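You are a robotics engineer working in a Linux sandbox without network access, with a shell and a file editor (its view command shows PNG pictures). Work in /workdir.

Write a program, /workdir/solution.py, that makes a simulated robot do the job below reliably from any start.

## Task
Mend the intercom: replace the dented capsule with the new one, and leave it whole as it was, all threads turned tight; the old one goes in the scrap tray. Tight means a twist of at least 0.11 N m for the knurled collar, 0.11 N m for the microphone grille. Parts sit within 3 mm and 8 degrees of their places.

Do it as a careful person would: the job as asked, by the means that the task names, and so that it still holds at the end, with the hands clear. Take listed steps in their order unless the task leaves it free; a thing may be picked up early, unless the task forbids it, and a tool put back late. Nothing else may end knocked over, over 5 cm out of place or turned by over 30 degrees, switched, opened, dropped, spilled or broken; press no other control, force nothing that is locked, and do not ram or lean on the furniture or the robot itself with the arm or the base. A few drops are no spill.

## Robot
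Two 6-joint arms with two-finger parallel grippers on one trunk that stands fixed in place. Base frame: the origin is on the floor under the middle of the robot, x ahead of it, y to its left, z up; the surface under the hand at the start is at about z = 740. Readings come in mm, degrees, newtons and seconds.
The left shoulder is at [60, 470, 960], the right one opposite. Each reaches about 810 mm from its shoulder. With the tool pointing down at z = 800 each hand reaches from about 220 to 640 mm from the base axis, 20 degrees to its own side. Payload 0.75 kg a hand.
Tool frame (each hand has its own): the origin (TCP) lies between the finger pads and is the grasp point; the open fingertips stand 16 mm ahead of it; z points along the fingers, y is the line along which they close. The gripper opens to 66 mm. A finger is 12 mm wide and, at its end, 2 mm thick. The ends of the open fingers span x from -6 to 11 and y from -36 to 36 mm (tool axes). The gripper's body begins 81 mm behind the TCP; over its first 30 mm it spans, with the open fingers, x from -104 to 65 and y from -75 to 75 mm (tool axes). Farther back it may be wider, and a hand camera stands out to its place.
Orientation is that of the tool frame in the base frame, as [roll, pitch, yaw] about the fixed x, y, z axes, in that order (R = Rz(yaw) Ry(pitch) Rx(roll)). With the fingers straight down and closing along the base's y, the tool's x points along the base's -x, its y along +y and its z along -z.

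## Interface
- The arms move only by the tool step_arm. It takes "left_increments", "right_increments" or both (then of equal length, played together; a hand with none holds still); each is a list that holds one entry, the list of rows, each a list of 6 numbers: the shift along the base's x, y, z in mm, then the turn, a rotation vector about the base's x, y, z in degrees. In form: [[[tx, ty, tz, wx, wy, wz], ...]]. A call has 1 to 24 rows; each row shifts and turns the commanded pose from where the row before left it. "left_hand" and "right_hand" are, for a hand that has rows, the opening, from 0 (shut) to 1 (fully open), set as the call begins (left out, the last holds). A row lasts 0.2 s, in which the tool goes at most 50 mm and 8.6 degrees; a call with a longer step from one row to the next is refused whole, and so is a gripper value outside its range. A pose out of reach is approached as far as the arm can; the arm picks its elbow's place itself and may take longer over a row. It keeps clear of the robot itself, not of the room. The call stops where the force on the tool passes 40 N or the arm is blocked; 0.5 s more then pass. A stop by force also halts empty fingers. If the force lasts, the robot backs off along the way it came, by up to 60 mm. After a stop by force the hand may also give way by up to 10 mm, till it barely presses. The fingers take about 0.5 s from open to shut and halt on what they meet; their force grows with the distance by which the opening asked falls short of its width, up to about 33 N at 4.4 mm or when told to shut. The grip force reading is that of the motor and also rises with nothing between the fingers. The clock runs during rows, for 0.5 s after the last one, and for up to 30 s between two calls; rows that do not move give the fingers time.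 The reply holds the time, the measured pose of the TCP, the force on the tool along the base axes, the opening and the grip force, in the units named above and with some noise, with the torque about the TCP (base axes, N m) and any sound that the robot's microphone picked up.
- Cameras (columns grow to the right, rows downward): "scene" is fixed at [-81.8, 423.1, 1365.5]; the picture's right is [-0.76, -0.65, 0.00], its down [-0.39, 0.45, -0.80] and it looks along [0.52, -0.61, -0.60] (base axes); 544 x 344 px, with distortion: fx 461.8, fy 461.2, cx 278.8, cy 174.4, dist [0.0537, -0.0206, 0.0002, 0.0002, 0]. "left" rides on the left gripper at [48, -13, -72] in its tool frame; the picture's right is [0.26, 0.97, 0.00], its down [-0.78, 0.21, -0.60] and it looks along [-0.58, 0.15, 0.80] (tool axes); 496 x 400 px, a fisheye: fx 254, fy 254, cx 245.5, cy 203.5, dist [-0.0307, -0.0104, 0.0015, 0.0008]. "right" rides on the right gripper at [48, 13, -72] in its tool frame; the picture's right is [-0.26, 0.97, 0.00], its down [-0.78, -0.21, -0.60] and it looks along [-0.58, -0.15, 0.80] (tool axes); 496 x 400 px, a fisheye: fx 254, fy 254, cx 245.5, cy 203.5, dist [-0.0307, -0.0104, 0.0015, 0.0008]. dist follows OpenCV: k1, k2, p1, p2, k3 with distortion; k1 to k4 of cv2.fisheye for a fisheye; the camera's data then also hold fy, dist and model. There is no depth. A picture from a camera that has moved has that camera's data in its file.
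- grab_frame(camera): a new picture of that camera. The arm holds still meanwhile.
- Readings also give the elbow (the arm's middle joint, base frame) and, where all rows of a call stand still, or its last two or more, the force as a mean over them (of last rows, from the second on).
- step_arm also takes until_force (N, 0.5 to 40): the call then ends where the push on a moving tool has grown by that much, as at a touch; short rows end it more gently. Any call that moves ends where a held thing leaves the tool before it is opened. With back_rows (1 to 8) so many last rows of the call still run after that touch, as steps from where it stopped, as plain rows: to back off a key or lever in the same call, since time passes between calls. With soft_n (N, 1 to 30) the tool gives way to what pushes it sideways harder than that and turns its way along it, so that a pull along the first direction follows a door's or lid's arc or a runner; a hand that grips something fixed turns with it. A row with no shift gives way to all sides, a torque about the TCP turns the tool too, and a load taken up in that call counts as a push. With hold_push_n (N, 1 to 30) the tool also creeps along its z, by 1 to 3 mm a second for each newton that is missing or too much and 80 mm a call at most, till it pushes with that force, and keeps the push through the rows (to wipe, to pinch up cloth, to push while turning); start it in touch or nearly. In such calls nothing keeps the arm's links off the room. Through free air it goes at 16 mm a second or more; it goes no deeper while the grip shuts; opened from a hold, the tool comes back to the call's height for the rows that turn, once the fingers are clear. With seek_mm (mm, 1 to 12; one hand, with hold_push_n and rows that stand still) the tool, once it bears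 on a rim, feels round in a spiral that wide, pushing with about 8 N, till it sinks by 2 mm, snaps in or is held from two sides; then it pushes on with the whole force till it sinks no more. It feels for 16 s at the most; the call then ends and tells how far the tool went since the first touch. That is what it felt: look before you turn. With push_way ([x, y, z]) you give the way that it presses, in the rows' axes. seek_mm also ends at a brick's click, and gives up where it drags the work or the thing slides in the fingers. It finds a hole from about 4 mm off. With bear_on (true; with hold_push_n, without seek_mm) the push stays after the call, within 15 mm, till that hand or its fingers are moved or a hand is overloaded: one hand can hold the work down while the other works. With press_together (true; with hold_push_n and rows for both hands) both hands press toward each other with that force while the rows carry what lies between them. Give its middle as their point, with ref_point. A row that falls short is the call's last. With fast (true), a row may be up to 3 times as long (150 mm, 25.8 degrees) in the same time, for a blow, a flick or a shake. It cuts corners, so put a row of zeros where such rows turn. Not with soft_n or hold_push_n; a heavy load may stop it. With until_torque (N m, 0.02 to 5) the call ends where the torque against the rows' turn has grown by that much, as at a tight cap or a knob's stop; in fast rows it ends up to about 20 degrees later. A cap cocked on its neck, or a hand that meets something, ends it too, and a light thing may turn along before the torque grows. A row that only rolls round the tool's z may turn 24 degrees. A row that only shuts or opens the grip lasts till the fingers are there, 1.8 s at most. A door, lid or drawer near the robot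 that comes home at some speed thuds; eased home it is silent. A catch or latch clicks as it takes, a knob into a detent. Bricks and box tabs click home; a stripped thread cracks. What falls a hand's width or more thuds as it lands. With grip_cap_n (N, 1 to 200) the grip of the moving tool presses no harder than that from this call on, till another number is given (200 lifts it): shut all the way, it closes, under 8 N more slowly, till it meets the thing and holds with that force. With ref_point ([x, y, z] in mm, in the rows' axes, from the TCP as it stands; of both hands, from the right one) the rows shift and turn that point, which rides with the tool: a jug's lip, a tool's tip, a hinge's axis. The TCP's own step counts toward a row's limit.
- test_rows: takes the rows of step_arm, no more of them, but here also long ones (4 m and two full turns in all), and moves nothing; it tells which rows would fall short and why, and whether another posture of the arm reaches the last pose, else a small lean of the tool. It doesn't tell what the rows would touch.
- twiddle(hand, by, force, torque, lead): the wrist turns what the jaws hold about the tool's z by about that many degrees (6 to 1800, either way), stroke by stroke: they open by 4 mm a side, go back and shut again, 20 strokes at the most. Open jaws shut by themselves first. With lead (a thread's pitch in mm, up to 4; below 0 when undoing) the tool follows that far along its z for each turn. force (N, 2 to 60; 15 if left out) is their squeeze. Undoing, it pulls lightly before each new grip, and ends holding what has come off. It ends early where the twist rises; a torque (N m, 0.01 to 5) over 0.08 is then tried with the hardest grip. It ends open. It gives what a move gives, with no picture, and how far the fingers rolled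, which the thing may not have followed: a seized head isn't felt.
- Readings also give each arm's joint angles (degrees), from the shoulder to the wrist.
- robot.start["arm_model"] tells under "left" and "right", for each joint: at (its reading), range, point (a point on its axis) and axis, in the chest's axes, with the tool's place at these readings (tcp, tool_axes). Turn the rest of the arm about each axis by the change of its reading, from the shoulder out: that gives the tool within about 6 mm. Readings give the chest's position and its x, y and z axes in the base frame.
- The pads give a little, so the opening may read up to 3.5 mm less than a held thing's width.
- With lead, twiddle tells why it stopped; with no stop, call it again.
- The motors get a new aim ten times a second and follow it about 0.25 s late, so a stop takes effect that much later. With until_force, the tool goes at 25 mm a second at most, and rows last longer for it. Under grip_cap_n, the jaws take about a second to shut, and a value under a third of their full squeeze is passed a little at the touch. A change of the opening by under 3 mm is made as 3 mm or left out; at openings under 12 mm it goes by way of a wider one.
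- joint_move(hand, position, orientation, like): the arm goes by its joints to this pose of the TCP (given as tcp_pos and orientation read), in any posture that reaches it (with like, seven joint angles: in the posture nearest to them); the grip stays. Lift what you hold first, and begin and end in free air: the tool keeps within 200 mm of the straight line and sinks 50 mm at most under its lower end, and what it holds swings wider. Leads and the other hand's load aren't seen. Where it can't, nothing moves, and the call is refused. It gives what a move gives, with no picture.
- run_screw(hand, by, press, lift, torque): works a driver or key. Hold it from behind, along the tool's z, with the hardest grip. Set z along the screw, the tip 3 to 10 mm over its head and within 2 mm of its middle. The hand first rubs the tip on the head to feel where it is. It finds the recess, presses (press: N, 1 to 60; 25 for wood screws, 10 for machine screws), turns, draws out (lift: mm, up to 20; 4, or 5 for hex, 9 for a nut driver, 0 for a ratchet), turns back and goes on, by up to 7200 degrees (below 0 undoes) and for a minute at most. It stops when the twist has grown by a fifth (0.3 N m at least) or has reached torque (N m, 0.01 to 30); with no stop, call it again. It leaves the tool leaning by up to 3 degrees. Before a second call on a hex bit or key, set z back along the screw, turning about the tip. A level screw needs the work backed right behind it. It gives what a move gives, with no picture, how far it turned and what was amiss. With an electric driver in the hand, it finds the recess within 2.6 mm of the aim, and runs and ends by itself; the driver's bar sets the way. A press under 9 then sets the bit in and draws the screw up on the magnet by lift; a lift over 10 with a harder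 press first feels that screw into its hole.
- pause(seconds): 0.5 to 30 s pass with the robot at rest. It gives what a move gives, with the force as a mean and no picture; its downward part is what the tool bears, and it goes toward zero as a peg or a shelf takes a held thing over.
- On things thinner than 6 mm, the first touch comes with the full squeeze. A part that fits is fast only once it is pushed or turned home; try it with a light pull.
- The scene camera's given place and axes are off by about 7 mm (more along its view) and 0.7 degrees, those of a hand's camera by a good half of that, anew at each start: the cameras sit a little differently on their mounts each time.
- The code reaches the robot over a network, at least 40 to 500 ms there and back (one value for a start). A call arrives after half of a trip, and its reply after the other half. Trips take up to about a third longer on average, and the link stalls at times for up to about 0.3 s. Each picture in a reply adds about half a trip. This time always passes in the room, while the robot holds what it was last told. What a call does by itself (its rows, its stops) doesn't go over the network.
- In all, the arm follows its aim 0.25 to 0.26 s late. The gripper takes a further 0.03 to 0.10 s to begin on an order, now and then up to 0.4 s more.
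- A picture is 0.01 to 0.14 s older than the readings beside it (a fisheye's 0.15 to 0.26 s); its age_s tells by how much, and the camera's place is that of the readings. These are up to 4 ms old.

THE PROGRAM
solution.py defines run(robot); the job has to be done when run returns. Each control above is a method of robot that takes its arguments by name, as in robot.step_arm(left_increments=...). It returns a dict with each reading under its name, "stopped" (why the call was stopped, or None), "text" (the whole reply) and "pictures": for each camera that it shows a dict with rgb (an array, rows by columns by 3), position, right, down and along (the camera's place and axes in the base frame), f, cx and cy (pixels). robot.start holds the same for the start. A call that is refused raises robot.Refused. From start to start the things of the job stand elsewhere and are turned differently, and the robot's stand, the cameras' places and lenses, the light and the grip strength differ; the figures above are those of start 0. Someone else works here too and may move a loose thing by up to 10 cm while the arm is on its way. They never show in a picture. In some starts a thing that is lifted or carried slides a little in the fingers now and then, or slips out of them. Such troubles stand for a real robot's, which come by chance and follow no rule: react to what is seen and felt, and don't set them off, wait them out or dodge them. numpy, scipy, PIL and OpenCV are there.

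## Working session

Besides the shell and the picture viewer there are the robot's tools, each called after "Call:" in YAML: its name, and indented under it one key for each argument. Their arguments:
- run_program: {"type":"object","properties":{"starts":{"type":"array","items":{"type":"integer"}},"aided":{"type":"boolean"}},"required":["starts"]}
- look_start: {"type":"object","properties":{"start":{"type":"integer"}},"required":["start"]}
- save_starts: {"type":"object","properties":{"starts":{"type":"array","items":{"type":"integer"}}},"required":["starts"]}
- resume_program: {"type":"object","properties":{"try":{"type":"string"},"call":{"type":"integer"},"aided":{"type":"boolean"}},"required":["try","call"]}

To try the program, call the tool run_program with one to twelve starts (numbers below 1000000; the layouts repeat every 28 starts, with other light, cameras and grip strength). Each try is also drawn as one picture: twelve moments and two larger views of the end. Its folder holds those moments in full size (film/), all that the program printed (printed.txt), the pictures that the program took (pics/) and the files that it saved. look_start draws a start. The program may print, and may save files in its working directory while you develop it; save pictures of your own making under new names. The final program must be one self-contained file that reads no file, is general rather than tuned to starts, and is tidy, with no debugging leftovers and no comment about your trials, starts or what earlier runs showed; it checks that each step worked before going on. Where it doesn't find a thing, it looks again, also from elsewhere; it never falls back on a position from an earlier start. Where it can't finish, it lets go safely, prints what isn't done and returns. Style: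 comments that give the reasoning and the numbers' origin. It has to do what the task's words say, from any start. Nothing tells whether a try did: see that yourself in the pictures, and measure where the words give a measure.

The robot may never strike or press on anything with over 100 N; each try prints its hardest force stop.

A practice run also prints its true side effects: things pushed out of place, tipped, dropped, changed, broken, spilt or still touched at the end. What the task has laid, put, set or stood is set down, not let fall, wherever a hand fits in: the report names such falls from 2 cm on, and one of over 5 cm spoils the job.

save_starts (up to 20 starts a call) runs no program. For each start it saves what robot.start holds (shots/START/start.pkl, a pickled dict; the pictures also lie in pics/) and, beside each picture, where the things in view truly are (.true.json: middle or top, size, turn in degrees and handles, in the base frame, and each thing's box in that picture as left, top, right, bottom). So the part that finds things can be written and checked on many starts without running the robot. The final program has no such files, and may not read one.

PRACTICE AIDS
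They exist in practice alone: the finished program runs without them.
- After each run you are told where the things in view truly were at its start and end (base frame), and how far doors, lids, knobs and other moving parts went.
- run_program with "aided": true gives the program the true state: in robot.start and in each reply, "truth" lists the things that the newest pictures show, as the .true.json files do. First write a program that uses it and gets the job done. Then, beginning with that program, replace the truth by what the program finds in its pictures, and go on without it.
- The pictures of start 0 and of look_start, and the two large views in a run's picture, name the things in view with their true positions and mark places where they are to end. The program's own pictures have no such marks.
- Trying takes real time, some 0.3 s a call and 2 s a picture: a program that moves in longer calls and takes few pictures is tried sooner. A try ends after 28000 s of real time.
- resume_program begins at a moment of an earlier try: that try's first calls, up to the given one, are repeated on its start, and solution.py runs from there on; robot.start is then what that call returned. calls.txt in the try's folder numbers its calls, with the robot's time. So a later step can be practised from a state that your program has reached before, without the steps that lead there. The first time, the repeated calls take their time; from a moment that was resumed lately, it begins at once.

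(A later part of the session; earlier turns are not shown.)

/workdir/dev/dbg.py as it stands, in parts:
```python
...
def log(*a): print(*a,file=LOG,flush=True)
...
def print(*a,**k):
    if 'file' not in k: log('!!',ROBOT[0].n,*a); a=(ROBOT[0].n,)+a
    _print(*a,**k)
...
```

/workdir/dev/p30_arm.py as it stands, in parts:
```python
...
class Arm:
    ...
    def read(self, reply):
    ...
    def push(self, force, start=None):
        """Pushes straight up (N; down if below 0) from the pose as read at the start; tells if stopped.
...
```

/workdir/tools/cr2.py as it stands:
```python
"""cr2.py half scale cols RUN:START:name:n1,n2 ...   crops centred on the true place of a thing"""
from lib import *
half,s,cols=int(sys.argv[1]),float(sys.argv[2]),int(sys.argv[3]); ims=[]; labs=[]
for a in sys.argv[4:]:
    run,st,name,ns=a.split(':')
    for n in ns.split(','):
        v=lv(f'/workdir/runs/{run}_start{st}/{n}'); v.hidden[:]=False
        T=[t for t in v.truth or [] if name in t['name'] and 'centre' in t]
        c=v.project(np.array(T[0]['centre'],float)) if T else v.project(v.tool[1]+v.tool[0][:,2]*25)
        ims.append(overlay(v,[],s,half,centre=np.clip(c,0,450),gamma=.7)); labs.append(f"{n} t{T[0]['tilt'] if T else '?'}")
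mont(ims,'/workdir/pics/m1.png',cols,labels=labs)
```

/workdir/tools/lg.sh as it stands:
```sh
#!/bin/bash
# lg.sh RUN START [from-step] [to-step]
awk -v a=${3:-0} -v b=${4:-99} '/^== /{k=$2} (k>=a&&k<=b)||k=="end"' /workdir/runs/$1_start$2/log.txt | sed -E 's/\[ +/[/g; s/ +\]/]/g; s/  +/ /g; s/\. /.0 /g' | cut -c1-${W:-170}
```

Call:
run_program:
  starts: [18,27,28,29,32,33,34,37]
  aided: true

```text
start 18: the program ran to its end; ended at 2022 s after 1222 calls; force stops 1, the hardest at 45 N; side effects: none; picture: runs/067_start18/film.png
truly, at the start (base frame, mm): intercom microphone middle [352.0, -200.0, 778.0], turned -55.0 degrees; new capsule middle [415.0, -330.0, 763.0], turned -69.0 degrees; microphone grille middle [352.0, -200.0, 831.0], turned -55.0 degrees; scrap tray top [434.0, 82.0, 744.0], turned -94.0 degrees; scrap tray middle [434.0, 82.0, 751.0], turned -94.0 degrees; capsule board middle [447.0, -351.0, 748.0], turned -89.0 degrees; intercom leaflet middle [667.0, -185.0, 873.0], turned -89.0 degrees
truly, at the end (base frame, mm): intercom microphone middle [352.0, -206.0, 778.0], turned -46.0 degrees; new capsule middle [352.0, -206.0, 825.0], turned -85.0 degrees; microphone grille middle [352.0, -206.0, 831.0], turned 122.0 degrees; dented capsule middle [416.0, 70.0, 756.0], turned -30.0 degrees; scrap tray top [434.0, 82.0, 744.0], turned -94.0 degrees; scrap tray middle [434.0, 82.0, 751.0], turned -94.0 degrees; t-shirt middle [598.0, 305.0, 751.0], its own corners (two of the hem, then the upper outer ends) [[755.0, 351.0, 749.0], [755.0, 259.0, 750.0], [653.0, 205.0, 750.0], [653.0, 406.0, 750.0]], the middle of its top edge [781.0, 305.0, 742.0], 29% lying open; intercom leaflet middle [667.0, -185.0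, 873.0], turned -89.0 degrees; capsule board middle [448.0, -351.0, 748.0], turned -89.0 degrees
224 Trying again, since the arm was stopped on its way.
294 Trying again, since the microphone is not where it was.
1222 done 1222 2020

start 27: the program ran to its end; ended at 1149 s after 802 calls; force stops 0; side effects: none; picture: runs/067_start27/film.png
truly, at the start (base frame, mm): intercom microphone middle [360.0, -211.0, 778.0], turned -12.0 degrees; new capsule middle [395.0, -360.0, 763.0], turned 140.0 degrees; microphone grille middle [360.0, -211.0, 831.0], turned -12.0 degrees; scrap tray top [380.0, 17.0, 744.0], turned -103.0 degrees; scrap tray middle [380.0, 17.0, 751.0], turned -103.0 degrees; capsule board middle [424.0, -362.0, 748.0], turned -111.0 degrees; intercom leaflet middle [629.0, -87.0, 873.0], turned -84.0 degrees
truly, at the end (base frame, mm): intercom microphone middle [359.0, -212.0, 778.0], turned -12.0 degrees; new capsule middle [359.0, -212.0, 825.0], turned 165.0 degrees; microphone grille middle [359.0, -212.0, 831.0], turned 53.0 degrees; dented capsule middle [382.0, 19.0, 759.0], turned -83.0 degrees; scrap tray top [381.0, 18.0, 744.0], turned -103.0 degrees; scrap tray middle [381.0, 18.0, 751.0], turned -103.0 degrees; intercom leaflet middle [629.0, -87.0, 873.0], turned -84.0 degrees; t-shirt middle [548.0, 305.0, 751.0], its own corners (two of the hem, then the upper outer ends) [[705.0, 350.0, 749.0], [705.0, 258.0, 750.0], [603.0, 205.0, 750.0], [603.0, 406.0, 750.0]], the middle of its top edge [731.0, 305.0, 742.0], 29% lying open; capsule board middle [425.0, -362.0, 748.0], turned -111.0 degrees
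802 done 802 1147

start 28: the program ran to its end; ended at 1450 s after 961 calls; force stops 0; side effects: none; picture: runs/067_start28/film.png
truly, at the start (base frame, mm): intercom microphone middle [346.0, -49.0, 778.0], turned -62.0 degrees; new capsule middle [436.0, -285.0, 763.0], turned -135.0 degrees; microphone grille middle [346.0, -49.0, 831.0], turned -62.0 degrees; scrap tray top [438.0, 122.0, 744.0], turned -115.0 degrees; scrap tray middle [438.0, 122.0, 751.0], turned -115.0 degrees; intercom leaflet middle [638.0, -56.0, 873.0], turned -92.0 degrees; capsule board middle [421.0, -257.0, 748.0], turned -81.0 degrees
truly, at the end (base frame, mm): intercom microphone middle [338.0, -48.0, 778.0], turned -53.0 degrees; microphone grille middle [338.0, -48.0, 831.0], turned -61.0 degrees; dented capsule middle [442.0, 122.0, 759.0], turned -103.0 degrees; scrap tray top [438.0, 122.0, 744.0], turned -115.0 degrees; scrap tray middle [438.0, 122.0, 751.0], turned -115.0 degrees; intercom leaflet middle [638.0, -56.0, 873.0], turned -92.0 degrees; t-shirt middle [598.0, 405.0, 751.0], its own corners (two of the hem, then the upper outer ends) [[755.0, 450.0, 749.0], [755.0, 358.0, 750.0], [653.0, 305.0, 750.0], [653.0, 506.0, 750.0]], the middle of its top edge [781.0, 405.0, 742.0], 29% lying open; capsule board middle [421.0, -256.0, 748.0], turned -81.0 degrees
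961 done 961 1449

start 29: the program ran to its end; ended at 1394 s after 817 calls; force stops 0; side effects: none; picture: runs/067_start29/film.png
truly, at the start (base frame, mm): intercom microphone middle [367.0, -116.0, 778.0], turned -90.0 degrees; new capsule middle [405.0, -291.0, 764.0], turned 58.0 degrees; microphone grille middle [367.0, -116.0, 831.0], turned -90.0 degrees; scrap tray top [431.0, 114.0, 744.0], turned -68.0 degrees; capsule board middle [411.0, -267.0, 748.0], turned -102.0 degrees; scrap tray middle [431.0, 114.0, 751.0], turned -68.0 degrees; intercom leaflet middle [675.0, -35.0, 873.0], turned -103.0 degrees
truly, at the end (base frame, mm): intercom microphone middle [366.0, -117.0, 778.0], turned -90.0 degrees; new capsule middle [366.0, -117.0, 825.0], turned 83.0 degrees; microphone grille middle [366.0, -117.0, 831.0], turned -8.0 degrees; dented capsule middle [414.0, 94.0, 756.0], turned -26.0 degrees; scrap tray top [431.0, 114.0, 744.0], turned -68.0 degrees; scrap tray middle [431.0, 114.0, 751.0], turned -68.0 degrees; intercom leaflet middle [675.0, -35.0, 873.0], turned -103.0 degrees; capsule board middle [412.0, -265.0, 748.0], turned -101.0 degrees; t-shirt middle [598.0, 405.0, 751.0], its own corners (two of the hem, then the upper outer ends) [[755.0, 451.0, 749.0], [755.0, 359.0, 750.0], [653.0, 305.0, 750.0], [653.0, 506.0, 750.0]], the middle of its top edge [781.0, 405.0, 742.0], 29% lying open
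817 done 817 1392

start 32: the program ran to its end; ended at 1451 s after 879 calls; force stops 0; side effects: none; picture: runs/067_start32/film.png
truly, at the start (base frame, mm): intercom microphone middle [388.0, -207.0, 778.0], turned -109.0 degrees; new capsule middle [372.0, -431.0, 752.0], turned 176.0 degrees; microphone grille middle [388.0, -207.0, 831.0], turned -109.0 degrees; scrap tray top [414.0, 4.0, 744.0], turned -117.0 degrees; scrap tray middle [414.0, 4.0, 751.0], turned -117.0 degrees; capsule board middle [402.0, -359.0, 748.0], turned -99.0 degrees; intercom leaflet middle [621.0, -125.0, 873.0], turned -85.0 degrees
truly, at the end (base frame, mm): intercom microphone middle [387.0, -207.0, 778.0], turned -109.0 degrees; new capsule middle [387.0, -207.0, 825.0], turned -39.0 degrees; microphone grille middle [387.0, -207.0, 831.0], turned 11.0 degrees; dented capsule middle [418.0, 7.0, 759.0], turned -94.0 degrees; scrap tray top [415.0, 5.0, 744.0], turned -117.0 degrees; scrap tray middle [415.0, 5.0, 751.0], turned -117.0 degrees; intercom leaflet middle [621.0, -125.0, 873.0], turned -85.0 degrees; t-shirt middle [548.0, 305.0, 751.0], its own corners (two of the hem, then the upper outer ends) [[705.0, 351.0, 749.0], [705.0, 259.0, 750.0], [603.0, 205.0, 750.0], [603.0, 406.0, 750.0]], the middle of its top edge [731.0, 305.0, 742.0], 29% lying open; capsule board middle [402.0, -359.0, 748.0], turned -99.0 degrees
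625 Trying again, since the grille is not where it was.
879 done 879 1449

start 33: the program ran to its end; ended at 1577 s after 1067 calls; force stops 0; side effects: none; picture: runs/067_start33/film.png
truly, at the start (base frame, mm): intercom microphone middle [362.0, -67.0, 778.0], turned -66.0 degrees; new capsule middle [533.0, -323.0, 752.0], turned 55.0 degrees; microphone grille middle [362.0, -67.0, 831.0], turned -66.0 degrees; scrap tray top [428.0, 133.0, 744.0], turned -100.0 degrees; capsule board middle [458.0, -310.0, 748.0], turned -95.0 degrees; scrap tray middle [428.0, 133.0, 751.0], turned -100.0 degrees; intercom leaflet middle [647.0, -157.0, 873.0], turned -91.0 degrees
truly, at the end (base frame, mm): intercom microphone middle [362.0, -67.0, 778.0], turned -66.0 degrees; microphone grille middle [362.0, -67.0, 831.0], turned -74.0 degrees; dented capsule middle [427.0, 134.0, 759.0], turned -120.0 degrees; scrap tray top [428.0, 133.0, 744.0], turned -100.0 degrees; scrap tray middle [428.0, 133.0, 751.0], turned -100.0 degrees; t-shirt middle [598.0, 355.0, 751.0], its own corners (two of the hem, then the upper outer ends) [[755.0, 401.0, 749.0], [755.0, 309.0, 750.0], [653.0, 255.0, 750.0], [653.0, 456.0, 750.0]], the middle of its top edge [781.0, 355.0, 742.0], 29% lying open; intercom leaflet middle [647.0, -157.0, 873.0], turned -91.0 degrees; capsule board middle [458.0, -310.0, 748.0], turned -95.0 degrees
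1067 done 1067 1575

start 34: the program ran to its end; ended at 1561 s after 932 calls; force stops 0; side effects: none; picture: runs/067_start34/film.png
truly, at the start (base frame, mm): intercom microphone middle [334.0, -69.0, 778.0], turned -96.0 degrees; new capsule middle [375.0, -189.0, 752.0], turned 1.0 degrees; microphone grille middle [334.0, -69.0, 831.0], turned -96.0 degrees; scrap tray top [371.0, 122.0, 744.0], turned -83.0 degrees; scrap tray middle [371.0, 122.0, 751.0], turned -83.0 degrees; capsule board middle [397.0, -263.0, 748.0], turned -79.0 degrees; intercom leaflet middle [614.0, -12.0, 873.0], turned -99.0 degrees; t-shirt middle [548.0, 405.0, 751.0], its own corners (two of the hem, then the upper outer ends) [[705.0, 450.0, 749.0], [705.0, 358.0, 750.0], [603.0, 305.0, 750.0], [603.0, 506.0, 750.0]], the middle of its top edge [731.0, 405.0, 742.0], 29% lying open
truly, at the end (base frame, mm): intercom microphone middle [335.0, -71.0, 778.0], turned -98.0 degrees; shock ring middle [472.0, -399.0, 753.0], turned -68.0 degrees; pop filter middle [380.0, -367.0, 751.0], turned -134.0 degrees; new capsule middle [335.0, -71.0, 825.0], turned -20.0 degrees; knurled collar middle [469.0, -366.0, 750.0], turned -90.0 degrees; microphone grille middle [275.0, -189.0, 768.0], turned -79.0 degrees; dented capsule middle [423.0, -442.0, 755.0], turned -150.0 degrees; scrap tray top [371.0, 122.0, 744.0], turned -83.0 degrees; capsule board middle [397.0, -263.0, 748.0], turned -79.0 degrees; intercom leaflet middle [614.0, -12.0, 873.0], turned -99.0 degrees; scrap tray middle [371.0, 122.0, 751.0], turned -83.0 degrees; t-shirt middle [548.0, 405.0, 751.0], its own corners (two of the hem, then the upper outer ends) [[705.0, 450.0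, 749.0], [705.0, 358.0, 750.0], [603.0, 305.0, 750.0], [603.0, 506.0, 750.0]], the middle of its top edge [731.0, 405.0, 742.0], 29% lying open
450 Trying again, since the arm was stopped on its way.
523 Trying again, since the shock ring is nowhere to be seen.
595 Trying again, since the shock ring is nowhere to be seen.
668 Trying again, since the shock ring is nowhere to be seen.
739 Trying again, since the shock ring is nowhere to be seen.
803 Trying again, since the shock ring is nowhere to be seen.
868 Trying again, since the shock ring is nowhere to be seen.
931 FAILED 8 put on the shock ring Trouble('the shock ring is nowhere to be seen')

start 37: the program ran to its end; ended at 1224 s after 870 calls; force stops 0; side effects: none; picture: runs/067_start37/film.png
truly, at the start (base frame, mm): intercom microphone middle [382.0, -130.0, 778.0], turned -64.0 degrees; new capsule middle [387.0, -344.0, 752.0], turned 82.0 degrees; microphone grille middle [382.0, -130.0, 831.0], turned -64.0 degrees; scrap tray top [462.0, 66.0, 744.0], turned -89.0 degrees; scrap tray middle [462.0, 66.0, 751.0], turned -89.0 degrees; capsule board middle [460.0, -360.0, 748.0], turned -90.0 degrees; intercom leaflet middle [661.0, -214.0, 873.0], turned -95.0 degrees; t-shirt middle [598.0, 305.0, 751.0], its own corners (two of the hem, then the upper outer ends) [[755.0, 350.0, 749.0], [755.0, 258.0, 750.0], [653.0, 205.0, 750.0], [653.0, 406.0, 750.0]], the middle of its top edge [781.0, 305.0, 742.0], 29% lying open
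truly, at the end (base frame, mm): intercom microphone middle [378.0, -129.0, 778.0], turned -62.0 degrees; new capsule middle [378.0, -129.0, 825.0], turned -63.0 degrees; microphone grille middle [378.0, -129.0, 831.0], turned 23.0 degrees; dented capsule middle [445.0, 42.0, 756.0], turned 151.0 degrees; scrap tray top [462.0, 66.0, 744.0], turned -89.0 degrees; scrap tray middle [462.0, 66.0, 751.0], turned -89.0 degrees; t-shirt middle [598.0, 305.0, 751.0], its own corners (two of the hem, then the upper outer ends) [[755.0, 350.0, 749.0], [755.0, 258.0, 750.0], [653.0, 205.0, 750.0], [653.0, 406.0, 750.0]], the middle of its top edge [781.0, 305.0, 742.0], 29% lying open; intercom leaflet middle [661.0, -214.0, 873.0], turned -95.0 degrees; capsule board middle [460.0, -360.0, 748.0], turned -90.0 degrees
870 done 870 1222
```

```bash
cd /workdir; python3 tools/sm.py 067 | grep -v "left the tool" | cut -c1-260
```

```text
18 tray 13,-17 z756; lift 11 10 12 11 10; short -1|22 ~17 1|2 12 ~8 0|-1|2 -1; sit k2/.77 p-0/.22 n1/.75 s0/.79 k0/.85 k-1/.78 p-1/.91 g0/.85 g-0/.86; tw 55:60* 58:52*; snap 30
      !! 224 Trying again, since the arm was stopped on its way.
      >> 280 step_arm stopped in row 3 (right hand): the force on the tool passed its limit at 45 N (the readings are from after the sto
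      !! 294 Trying again, since the microphone is not where it was.
27 tray -1,1 z759; lift 12 13 10 10; short -1|-0|2 -0|-2|2 -0; sit n-0/.84 s1/.79 k0/.86 k-1/.84 p0/.9 g0/.87 g-0/.86; tw 53:32* 57:80*; snap 26
28 tray -2,4 z759; lift 9 10 9 8; short -1|0|2 0|10 ~-0|2 -0; sit n-0/.85 s-1/.79 k0/.84 k2/.85 p-0/.96 g0/.89 g0/.89; tw 57:42* 55:72*; snap 18
29 tray 12,-23 z756; lift 13 9 12 13; short 6 ~0|-0|0 -0|-1|2 -0; sit n-0/.8 s1/.8 k0/.87 k2/.89 p-0/.88 g0/.87 g0/.88; tw 54:37* 55:48*; snap 26
32 tray -3,2 z759; lift 14 8 11 11; short 1|22 ~16 2|1 0|-1|3 1; sit n-0/.8 s1/.75 k3/.84 k2/.84 p-0/.97 g3/.23 g0/.86 g-0/.86; tw 54:34* 54:24*; snap 22
      !! 625 Trying again, since the grille is not where it was.
33 tray -1,-1 z759; lift 12 12 10 10; short 1|-0|2 0|-1|2 1; sit n1/.79 s2/.78 k1/.82 k2/.85 p-1/.88 g0/.83 g0/.85; tw 56:25* 53:27*; snap 14
34 lift 10 12 12 12; short 0; sit n0/.72 s1/.1 s-0/.12 s0/.1 s0/.11 s2/.12 s0/.1 s4/.1; tw ; snap 14
      !! 450 Trying again, since the arm was stopped on its way.
      !! 523 Trying again, since the shock ring is nowhere to be seen.
      !! 595 Trying again, since the shock ring is nowhere to be seen.
      !! 668 Trying again, since the shock ring is nowhere to be seen.
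      !! 739 Trying again, since the shock ring is nowhere to be seen.
      !! 803 Trying again, since the shock ring is nowhere to be seen.
      !! 868 Trying again, since the shock ring is nowhere to be seen.
      !! 931 FAILED 8 put on the shock ring Trouble('the shock ring is nowhere to be seen')
37 tray 24,-17 z756; lift 12 8 11 11; short -1|22 ~16 -0|1 4 ~-1|-1|1 -0; sit n0/.78 s1/.84 k3/.88 k1/.86 p1/.91 g0/.89 g0/.88; tw 54:24* 52:25*; snap 22
```

```bash
cd /workdir && W=190 tools/lg.sh 067 34 8 8 | sed -n 2,30p; python3 tools/sm.py 067 | grep -A3 "^18" | cut -c1-200 >/dev/null; W=190 tools/lg.sh 067 18 5 6 | grep -v "see mic" | sed -n 2,50p | grep -v inspect
```

```text
 choose of 84 cost 0+0 [429.5 -440.7 765.9] yaw 5 lean 0 side 0
 438 see dented+shock [424.7 -441.8 738.3] d [-0.8 -0.7 -1.1] tilt [0.0 0.] 0.71 0.77
 441 see dented+shock [424.6 -441.1 739.5] d [-0.0 0.6 1.2] tilt [0.0 0.] 0.68 0.77
 443 see dented+shock [424.2 -441.5 739.7] d [-0.4 -0.4 0.2] tilt [0.1 0.] 0.64 0.74
 446 shut shock [4.5 -0.0 17.] w 25.3 p [429.8 -440.3 765.5] q [-2.9 36.0 3.4]
 448 held shock [5.6 -0.0 16.2] 0.0 w 25.3 <[1.0 -0.0 -0.8] 0 0.83 0.85> <[1.7 0.1 -1.9] 3 0.92 0.88> [shock r 425 -441 783 y-149 t1]
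 >> 449 step_arm stopped in row 6 (right hand): the held thing left the tool; the commanded pose is now the measured one
!! 450 Trying again, since the arm was stopped on its way.
 459 see mic [334.6 -68.1 739.2] d [0.5 0.7 0.5] tilt [-0.1 0.5] 0.82 0.84
 463 inspect grille [274.9 -185.2 768.] -> [273.8 -186.9 768.8] tilt 1 gap 1 0.83 [microph 275 -189 768 y-79 t0]
 468 inspect pop fi [380.0 -364.6 750.2] -> [380.4 -364.7 749.7] tilt 0 gap -1 0.98 [pop fil 380 -367 751 y-134 t0]
 473 inspect knurle [470.0 -364.1 749.1] -> [469.5 -363.9 748.1] tilt 1 gap -1 0.85 [knurled 469 -366 750 y-90 t0]
 478 inspect dented [424.2 -441.5 754.8] -> [425.9 -441.1 751.2] tilt 1 gap -3 0.83 [dented 423 -442 755 y-150 t0]
 478 sit shock ring [-0.1 0.1 0.8] 0.41 0.1
 485 inspect shock [425.7 -439.0 742.2] -> none [shock r 472 -399 753 y-68 t90]
 503 inspect shock [480.7 -395.1 742.7] -> none [shock r 472 -399 753 y-68 t90]
!! 523 Trying again, since the shock ring is nowhere to be seen.
 531 see mic [333.1 -67.3 739.5] d [-0.7 1.8 0.6] tilt [-0.2 0.7] 0.79 0.75
 535 inspect grille [273.8 -186.9 768.8] -> [273.9 -186.9 768.9] tilt 0 gap 1 0.84 [microph 275 -189 768 y-79 t0]
 540 inspect pop fi [380.4 -364.7 749.7] -> [380.2 -364.7 749.7] tilt 0 gap -1 0.98 [pop fil 380 -367 751 y-134 t0]
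 545 inspect knurle [469.5 -363.9 748.1] -> [468.8 -363.9 748.9] tilt 1 gap -0 0.83 [knurled 469 -366 750 y-90 t0]
 550 inspect dented [425.9 -441.1 751.2] -> [426.3 -441.5 751.9] tilt 1 gap -3 0.85 [dented 423 -442 755 y-150 t0]
 550 sit shock ring [0.1 -0.0 -0.5] 0.4 0.12
 557 inspect shock [425.7 -439.0 742.2] -> none [shock r 472 -399 753 y-68 t90]
 575 inspect shock [484.3 -395.7 736.4] -> none [shock r 472 -399 753 y-68 t90]
!! 595 Trying again, since the shock ring is nowhere to be seen.
 603 see mic [334.6 -69.7 739.4] d [-0.1 -1.4 0.8] tilt [-0.1 0.5] 0.81 0.84
 608 inspect grille [273.9 -186.9 768.9] -> [274.1 -187.0 768.6] tilt 1 gap 0 0.86 [microph 275 -189 768 y-79 t0]
 613 inspect pop fi [380.2 -364.7 749.7] -> [380.5 -364.6 749.2] tilt 0 gap -1 0.96 [pop fil 380 -367 751 y-134 t0]
 176 shut knurle [-0.1 -0.0 19.4] w 34.3 p [353.1 -200.9 827.2] q [-2.1 51.7 166.2]
 177 push -10 False [353.2 -201.0 827.1] F [1.6 0.4 15.4]
 185 let go knurle [353.0 -200.7 808.] [0.1 -0.]
 198 shut knurle [0.3 0.0 20.] w 34.3 p [352.9 -201.5 827.5] q [-2.3 51.5 166.3]
 201 let go knurle [353.1 -201.5 808.] [-0.2 -0.2]
 217 shut knurle [0.3 -0.0 20.4] w 34.7 p [352.6 -202.7 828.4] q [-2.3 52.3 168.]
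 222 lift [11.2 -0.4] 0.80
 >> 223 step_arm stopped in row 9 (right hand): the held thing left the tool; the commanded pose is now the measured one
!! 224 Trying again, since the arm was stopped on its way.
 249 sit knurled collar [-0.4 0.3 1.9] 0.68 0.77
 268 shut knurle [0.6 0.0 20.2] w 35.4 p [352.7 -202.7 828.3] q [-1.5 51.9 166.4]
 269 push -10 False [352.8 -202.8 828.3] F [1.1 -0.0 13.5]
 274 push -18 False [355.8 -209.5 823.7] F [1.9 -3.0 28.7]
 279 push -26 False [351.7 -204.9 823.6] F [0.9 -1.0 37.6]
 >> 280 step_arm stopped in row 3 (right hand): the force on the tool passed its limit at 45 N (the readings are from after the stop); the commanded pose is now the measured one
 >> 286 step_arm stopped in row 8 (right hand): the held thing left the tool; the commanded pose is now the measured one
 289 let go knurle [338.2 -188.4 805.7] [0.7 1.1]
!! 294 Trying again, since the microphone is not where it was.
 314 sit pop filter [0.1 0.1 -0.1] 0.36 0.22
 337 shut knurle [-0.3 0.0 20.6] w 35.2 p [356.8 -222.9 829.] q [-1.9 50.9 166.1]
 338 push -10 False [357.1 -222.8 828.8] F [2.5 1.3 16.]
 346 let go knurle [356.8 -222.7 808.9] [0.2 -0.2]
 353 shut knurle [0.1 0.0 21.1] w 35.4 p [356.1 -223.1 829.2] q [-2.0 50.7 166.2]
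 356 let go knurle [356.7 -222.5 808.5] [0.1 -0.]
 367 shut knurle [0.0 -0.0 20.8] w 35.0 p [356.9 -222.6 829.] q [-2.1 50.6 166.3]
 372 lift [11.1 -0.1] 0.79
 374 held knurle [-0.3 -0.0 18.7] 0.0 w 35.0 <[-0.3 -0.1 -2.1] 0 0.83 0.86> <[-0.5 -0.1 -2.] -1 0.87 0.87> [knurled 357 -220 863 y6 t1]
 twist -8* -34* -110* -3* -3*
 choose of 330 cost 6+0 [334.8 -95.1 758.6] yaw 24 lean -0 side 0
 380 held knurle [-0.6 -0.0 19.4] 0.0 w 35.0 <[-0.4 -0.3 0.6] 0 0.71 0.73> <[-0.6 -0.2 0.7] -2 0.84 0.78> [knurled 332 -96 773 y-177 t0]
 391 feel True 768.4->758.6 of 751.2 0.3/-2 -1.2/1 -0.8/1 -1.4/2 -1.2/2 -1.1/0 0.2/6 lat [-1.4 -1.5]
 394 let go knurle [334.0 -96.7 739.2] [-0.2 0.3]
== 6 take off the dented capsule call 394 t 730 [interco 356 -222 778 y-14 t0]
 405 shut dented+shock [4.2 0.0 32.4] w 18.4 p [360.5 -219.8 841.1] q [-1.7 53.3 6.2]
 406 push 4 False [360.3 -220.1 841.2] F [-1.1 -1.0 -11.5]
 >> 407 step_arm heard: pop
 412 lift [10.0 -0.2] 0.94
 414 held dented+shock [4.0 0.0 33.1] -0.0 w 18.4 <[-0.3 0.1 0.8] -0 0.68 0.72> <[-0.1 -0.0 2.6] 3 0.71 0.73> [dented 356 -222 841 y-13 t1]
 choose of 330 cost 0+0 [247.2 -181.7 773.] yaw 57 lean 0 side 0
 419 held dented+shock [3.9 0.0 33.3] -0.0 w 18.4 <[-0.1 0.0 0.1] -0 0.67 0.70> <[0.3 -0.1 1.8] 4 0.78 0.75> [dented 242 -186 777 y4 t1]
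 427 feel True 781.1->772.4 of 765.1 -0.1/2 -0.8/2 -0.9/2 -0.4/2 -0.4/3 0.0/7 lat [-0.2 0.8]
 430 let go dented+shock [245.1 -183.7 739.1] [0.2 -0.1]
== end 1222 2020.2 [interco 352 -206 778 y-46 t0] [new cap 352 -206 825 y-85 t0] [microph 352 -206 831 y122 t0] [dented 416 70 756 y-30 t98] [scrap t 434 82 751 y-94 t0] [t-shirt 598 305 751
```

```bash
cd /workdir && cat > tools/sink.py <<'EOF'
import re,glob,sys,numpy as np
for d in sorted(glob.glob(f'/workdir/runs/{sys.argv[1]}_*')):
    L=open(d+'/log.txt').read(); o=[]
    for b in L.split('\n== ')[1:]:
        if b.split()[0] in('9','11','3','5'):
            s=re.findall(r'shut \w+ \[ *(\S+) +(\S+) +(\S+?) *\] w \S+ p \[ *(\S+) +(\S+) +(\S+?) *\].*\n(?:.*push.*\n|.*>>.*\n)*.*let go \w+ \[ *(\S+) +(\S+) +(\S+?) *\]',b)
            s=np.array(s,float).reshape(-1,9)
            o.append(b.split()[0]+': '+' '.join(f'{r[5]-r[2]-r[8]:.1f}/{np.hypot(r[3]-r[6],r[4]-r[7]):.0f}' for r in s))
    print(d[-11:],' | '.join(o))
EOF
python3 tools/sink.py '06[67]'; cd tools; python3 cr2.py 110 2 3 067:18:collar:266,294,335 2>&1 | tail -1; ls ../runs/067_start18/*.view | sed 's/.*\///; s/.view//' | sort -n | awk '$1>220&&$1<340' | xargs
```

```text
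066_start15 3: 1.0/0 -0.6/0 | 5: 0.3/1 -0.2/0 | 9: 2.4/1 1.6/1 3.2/1 | 11: 2.3/0 2.7/1 0.7/0
066_start18 3: -0.4/0 -0.5/1 | 5: -0.5/0 -0.8/1
066_start20 3: -0.5/1 -1.1/1 | 5: -0.2/1 -0.3/0 | 9: 2.0/1 2.2/0 4.4/2 | 11: 2.4/1 2.8/2 1.8/0
066_start21 3: -0.6/0 -0.9/0 | 5: -0.5/0 -0.6/0 | 9: 4.9/1 1.2/0 1.7/0 | 11: 1.9/0 2.0/1 2.2/1
066_start22 3: -0.1/2 -0.7/0 | 5: 0.6/0 -0.6/3 | 9: 2.4/1 3.7/1 0.9/0 | 11: 3.6/1 2.0/1 1.6/0
066_start24 3: 1.1/1 -0.8/0 | 5: 0.9/0 -0.9/0 | 9: 1.7/1 1.7/1 3.4/1 | 11: 1.5/1 3.2/0 0.5/0
066_start25 3: -0.2/1 -0.4/0 | 5: 1.2/1 -0.5/0 | 9: 1.9/0 2.3/1 1.0/1 | 11: 1.4/0 2.7/0 0.6/1
066_start27 3: -0.1/0 -0.8/1 | 5: -0.5/1 -0.5/0 | 9: 
067_start18 3: -0.5/1 -0.2/1 | 5: -0.2/0 -0.5/0 2.4/20 -0.5/0 -0.4/1 | 9: 1.5/1 2.4/0 0.5/1 | 11: 2.2/0 4.1/2 1.0/0
067_start27 3: -0.3/0 -0.7/1 | 5: -0.8/0 -0.7/0 | 9: 1.9/1 1.5/1 1.0/1 | 11: 2.1/1 2.7/0 0.6/1
067_start28 3: 2.7/1 -0.6/7 | 5: -0.1/1 -0.7/3 | 9: 3.0/1 2.0/1 4.3/1 | 11: 3.6/1 1.8/1 1.0/0
067_start29 3: -0.3/0 -0.4/0 | 5: -0.6/1 -0.8/1 | 9: 1.9/0 2.2/1 1.3/1 | 11: 2.6/0 1.9/0 0.6/1
067_start32 3: 0.0/0 -0.6/0 | 5: -0.4/0 -0.9/0 | 9: 2.0/0 3.3/1 2.5/1 | 11: 3.3/1 2.5/0 0.8/0
067_start33 3: 1.9/0 -0.6/0 | 5: 1.2/1 -0.8/0 | 9: 1.5/0 2.7/0 0.6/0 | 11: 2.4/1 5.6/1 2.7/0
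067_start34 3: 0.1/1 -0.4/1 | 5: 0.8/1 -0.4/0
067_start37 3: -0.5/3 -0.6/2 | 5: -0.3/0 -0.6/0 | 9: 1.6/1 1.6/1 3.7/2 | 11: 4.7/0 4.4/1 2.6/1
222 226 233 235 239 244 249 256 258 266 294 301 304 308 314 320 327 329 335
```

```bash
cd /workdir && ls dev tools && wc -l dev/p??_*.py && cat dev/p00_head.py dev/p10_view.py
```

```text
dev:
b1.py
b10.py
b11.py
b2.py
b3.py
b4.py
b5.py
b6.py
b7.py
b8.py
b9.py
dbg.py
e1.py
e2.py
e3.py
e4.py
e5.py
e6.py
e7.py
e8.py
e9.py
go.py
lib0.py
lib1.py
p00_head.py
p10_view.py
p15_mount.py
p20_shape.py
p25_parts.py
p30_arm.py
p40_scene.py
p50_hand.py
p60_job.py
x1.py
x10.py
x11.py
x12.py
x13.py
x14.py
x2.py
x3.py
x4.py
x5.py
x6.py
x7.py
x8.py
x9.py
xlib.py

tools:
an1.py
an2.py
an3.py
an4.py
an5.py
an6.py
an7.py
an8.py
cam.py
cr.py
cr2.py
dr.py
ed.py
ev.py
fing.pkl
fing.py
fing2.py
fing3.py
kin.py
lg.sh
lib.py
mk.py
mont.py
mv.py
pr.sh
prof.py
sink.py
sit.py
sm.py
t1.py
t10.py
t11.py
t12.py
t13.py
t14.py
t15.py
t2.py
t3.py
t4.py
t5.py
t6.py
t7.py
t8.py
t9.py
    62 dev/p00_head.py
   140 dev/p10_view.py
    90 dev/p15_mount.py
   246 dev/p20_shape.py
    48 dev/p25_parts.py
   323 dev/p30_arm.py
    93 dev/p40_scene.py
   412 dev/p50_hand.py
   509 dev/p60_job.py
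  1923 total
from contextlib import suppress
from copy import copy
from functools import partial

import numpy as np
import cv2
from scipy import ndimage
from scipy.spatial.transform import Rotation

X, Y, UP = np.eye(3)
DOWN = np.diag([-1., 1., -1.])      # tool axes with the fingers straight down


def turn(vector):
    """Rotation matrix of a rotation vector in degrees."""
    return Rotation.from_rotvec(np.asarray(vector, float), degrees=True).as_matrix()


def turn_of(matrix):
    """Rotation vector, in degrees, of a rotation matrix."""
    return Rotation.from_matrix(matrix).as_rotvec(degrees=True)


def wrap(degrees):
    return (degrees + 180) % 360 - 180


def heading(v):
    """The bearing of a vector seen from above, in degrees."""
    return float(np.degrees(np.arctan2(v[1], v[0])))


def flat(v):
    return np.asarray(v, float) * [1, 1, 0]


def norm(v):
    return float(np.linalg.norm(v))


def unit(v):
    v = np.asarray(v, float)
    return v / (np.linalg.norm(v, axis=-1, keepdims=True) + 1e-12)


def swing(a, b):
    """The smallest rotation that takes direction a to direction b."""
    a, b = unit(a), unit(b)
    axis = np.cross(a, b)
    return turn(unit(axis) * np.degrees(np.arctan2(norm(axis), a @ b)))


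def angle(a, b):
    return float(np.degrees(np.arccos(np.clip(unit(a) @ unit(b), -1, 1))))


def across(axis):
    """Two unit vectors that are square to the axis and to each other."""
    u = unit(np.cross(axis, [0, 1, 0] if abs(axis[1]) < 0.8 else [1, 0, 0]))
    return u, np.cross(axis, u)


# ---------------------------------------------------------------- pictures

# Hue (degrees) and range of strength of each colour, measured in the plane of log(R/G) and log(B/G)
# with the grey mat as its origin. That takes out the light, the shadows and the camera's cast.
COLOURS = {'blue': (122, 0.22, 1), 'green': (-150, 0.22, 1), 'red': (-3, 0.7, 2), 'orange': (-37, 0.75, 2),
           'brown': (-52, 0.5, 1), 'brass': (-74, 0.45, 1), 'yellow': (-80, 1.1, 2)}


class View:
    """A picture with its lens. R and t place the camera in the frame that is worked in."""

    def __init__(self, picture, R=None, t=None, grey=0.):
        self.rgb = np.asarray(picture['rgb'], np.float32)
        self.smooth = cv2.GaussianBlur(self.rgb, (0, 0), 0.6)
        log = np.log(self.smooth + 6)
        self.tint = (np.dstack([log[..., 0] - log[..., 1], log[..., 2] - log[..., 1], log.mean(2)]) - grey).astype(np.float32)
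        self.maps = {}
        self.f = np.array([picture['f'], picture.get('fy', picture['f'])], float)
        self.c = np.array([picture['cx'], picture['cy']], float)
        self.k = np.asarray(picture.get('dist', np.zeros(5)), float)
        self.fisheye = picture.get('model') == 'fisheye'
        if R is None:
            axes = np.array([picture['right'], picture['down'], picture['along']], float).T
            R, t = Rotation.from_matrix(axes).as_matrix(), picture['position']
        self.R, self.t = R, np.array(t, float)
        self.hidden, self.slopes = np.zeros(self.rgb.shape[:2], bool), None
        if self.fisheye:
            # The lens's image circle ends about 255 px from the centre.
            v, u = np.indices(self.hidden.shape)
            self.hidden = np.hypot(u - self.c[0], v - self.c[1]) > 250

    def bend(self, r):
        """The lens's radial factor (the scene lens's tangential terms are below 0.1 px)."""
        k, s = self.k, r * r
        if self.fisheye:
            return 1 + s * (k[0] + s * (k[1] + s * (k[2] + s * k[3])))
        s = np.minimum(s, 1.5)
        return 1 + s * (k[0] + s * (k[1] + s * k[4]))

    def project(self, points):
        p = (np.asarray(points, float) - self.t) @ self.R
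        side = np.hypot(p[..., 0], p[..., 1]) + 1e-9
        r = np.arctan2(side, p[..., 2]) if self.fisheye else side / np.maximum(p[..., 2], 1e-6)
        return self.c + self.f * p[..., :2] * (r * self.bend(r) / side)[..., None]

    def rays(self, pixels):
        p = (np.asarray(pixels, float) - self.c) / self.f
        side = np.hypot(p[..., 0], p[..., 1]) + 1e-9
        r = side
        for _ in range(8):
            r = side / self.bend(r)
        off = r if self.fisheye else np.arctan(r)
        return np.concatenate([p * (np.sin(off) / side)[..., None], np.cos(off)[..., None]], -1) @ self.R.T

    def on_plane(self, pixels, point, normal=UP):
        """Where the pixels' rays meet a plane."""
        rays = self.rays(pixels)
        return self.t + rays * ((point - self.t) @ normal / (rays @ normal))[..., None]

    def shows(self, pixels, margin=3):
        h, w = self.hidden.shape
        u, v = np.round(np.clip(pixels[..., 0], -1, w)).astype(int), np.round(np.clip(pixels[..., 1], -1, h)).astype(int)
        inside = (u >= margin) & (u < w - margin) & (v >= margin) & (v < h - margin)
        return inside & ~self.hidden[np.clip(v, 0, h - 1), np.clip(u, 0, w - 1)]

    def sample(self, pixels, image=None):
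        """The picture's colours at fractional pixels."""
        image = self.smooth if image is None else image
        flat = np.asarray(pixels, np.float32).reshape(-1, 2)
        pad = np.concatenate([flat, np.zeros((-len(flat) % 256 or 256, 2), np.float32)]).reshape(-1, 256, 2)
        out = cv2.remap(image, pad, None, cv2.INTER_LINEAR, borderMode=cv2.BORDER_REPLICATE)
        return out.reshape((-1,) + image.shape[2:])[:len(flat)].reshape(pixels.shape[:-1] + image.shape[2:])

    def likeness(self, colour):
        """A picture of how much each pixel has this colour, from 0 to 1."""
        if colour not in self.maps:
            u, v, light = np.moveaxis(self.tint, 2, 0)
            if colour == 'black':       # under a quarter of the mat's brightness, which no shadow reaches
                like = np.clip(2 * (-1.0 - light), 0, 1)
            elif colour == 'steel':     # has no colour of its own; it shows against the plain mat, but may mirror it
                like = (1 - 0.7 * self.mat()) * np.exp(-0.5 * (np.hypot(u, v) / 0.12) ** 2)
            else:
                hue, low, high = COLOURS[colour]
                off = wrap(np.degrees(np.arctan2(v, u)) - hue)
                like = np.interp(np.hypot(u, v), [low / 2, low, high, 1.3 * high], [0, 1, 1, 0]) * np.exp(-0.5 * (off / 13) ** 2)
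            self.maps[colour] = (like * ~self.hidden).astype(np.float32)
        return self.maps[colour]

    def mat(self):
        """The pixels that show the bare mat: the largest stretch of grey without an edge in it."""
        if 'mat' not in self.maps:
            tint = cv2.GaussianBlur(self.tint, (0, 0), 1.0)
            slope = np.sqrt(sum((cv2.Sobel(tint, cv2.CV_32F, *d, ksize=3) ** 2).sum(2) for d in ((1, 0), (0, 1)))) / 8
            plain = (slope < 0.022) & (np.hypot(tint[..., 0], tint[..., 1]) < 0.14) & (tint[..., 2] > -1.3) & ~self.hidden
            # Grain leaves specks in the mat and gaps in faint edges; both are closed.
            plain = ndimage.binary_opening(ndimage.median_filter(plain, 3), np.ones((5, 5)))
            labels, _ = ndimage.label(plain)
            sizes = np.bincount(labels.ravel(), minlength=2)
            sizes[0] = 0
            self.maps['mat'] = (labels == sizes.argmax()) & plain
        return self.maps['mat']

    def response(self, pixels, normals):
        """How strongly the picture changes along the normals at these pixels, from 0 to 1."""
        if self.slopes is None:
            soft = cv2.GaussianBlur(self.rgb, (0, 0), 1.0)
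            gx, gy = (cv2.Sobel(soft, cv2.CV_32F, *d, ksize=3) / 4 / (np.linalg.norm(soft, axis=2, keepdims=True) + 40)
                      for d in ((1, 0), (0, 1)))
            tensor = np.stack([(gx * gx).sum(2), (gx * gy).sum(2), (gy * gy).sum(2)], -1)
            size = tensor[..., 0] + tensor[..., 2]
            # Doubled-angle form: an edge counts for its direction, and texture cancels out.
            self.slopes = (np.stack([tensor[..., 0] - tensor[..., 2], 2 * tensor[..., 1]], -1)
                           / (size + 0.07 ** 2)[..., None] * ~self.hidden[..., None]).astype(np.float32)
        slope = self.sample(pixels, self.slopes)
        x, y = normals[..., 0], normals[..., 1]
        return np.maximum(slope[..., 0] * (x * x - y * y) + slope[..., 1] * 2 * x * y, 0) ** 2

    def edges(self, pixels, normals, reach, sign=0):
        """Searches each normal for the clearest colour step; gives its offset (px) and contrast.

        sign +1 takes only steps that brighten along the normal, -1 only those that darken.
        """
        steps = np.arange(-reach - 1.5, reach + 1.51, 0.5)
        along = normals[:, ::-1] * [1, -1]
        line = pixels[:, None] + steps[None, :, None] * normals[:, None]
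        colour = sum(self.sample(line + k * along[:, None]) for k in (-1, 0, 1)) / 3
        step = colour[:, 4:] - colour[:, :-4]
        size = np.linalg.norm(step, axis=2)
        # Contrast is counted against the local brightness, so that edges in shadow count too.
        contrast = size / (np.linalg.norm(colour[:, 2:-2], axis=2) + 40)
        contrast = contrast * np.where(sign * np.ones(len(pixels))[:, None].T * step.sum(2).T < 0, 0, 1).T
        offsets = steps[2:-2]
        peak = (size[:, 1:-1] >= size[:, :-2]) & (size[:, 1:-1] > size[:, 2:])
        score = np.sqrt(contrast[:, 1:-1]) * peak * np.exp(-0.5 * (offsets[1:-1] / (0.8 * reach)) ** 2)
        i, best = np.arange(len(pixels)), score.argmax(1) + 1
        before, here, after = size[i, best - 1], size[i, best], size[i, best + 1]
        fine = 0.25 * (before - after) / np.minimum(before - 2 * here + after, -1e-6)
        return offsets[best] + np.clip(fine, -0.5, 0.5), contrast[i, best] * (score.max(1) > 0)
```

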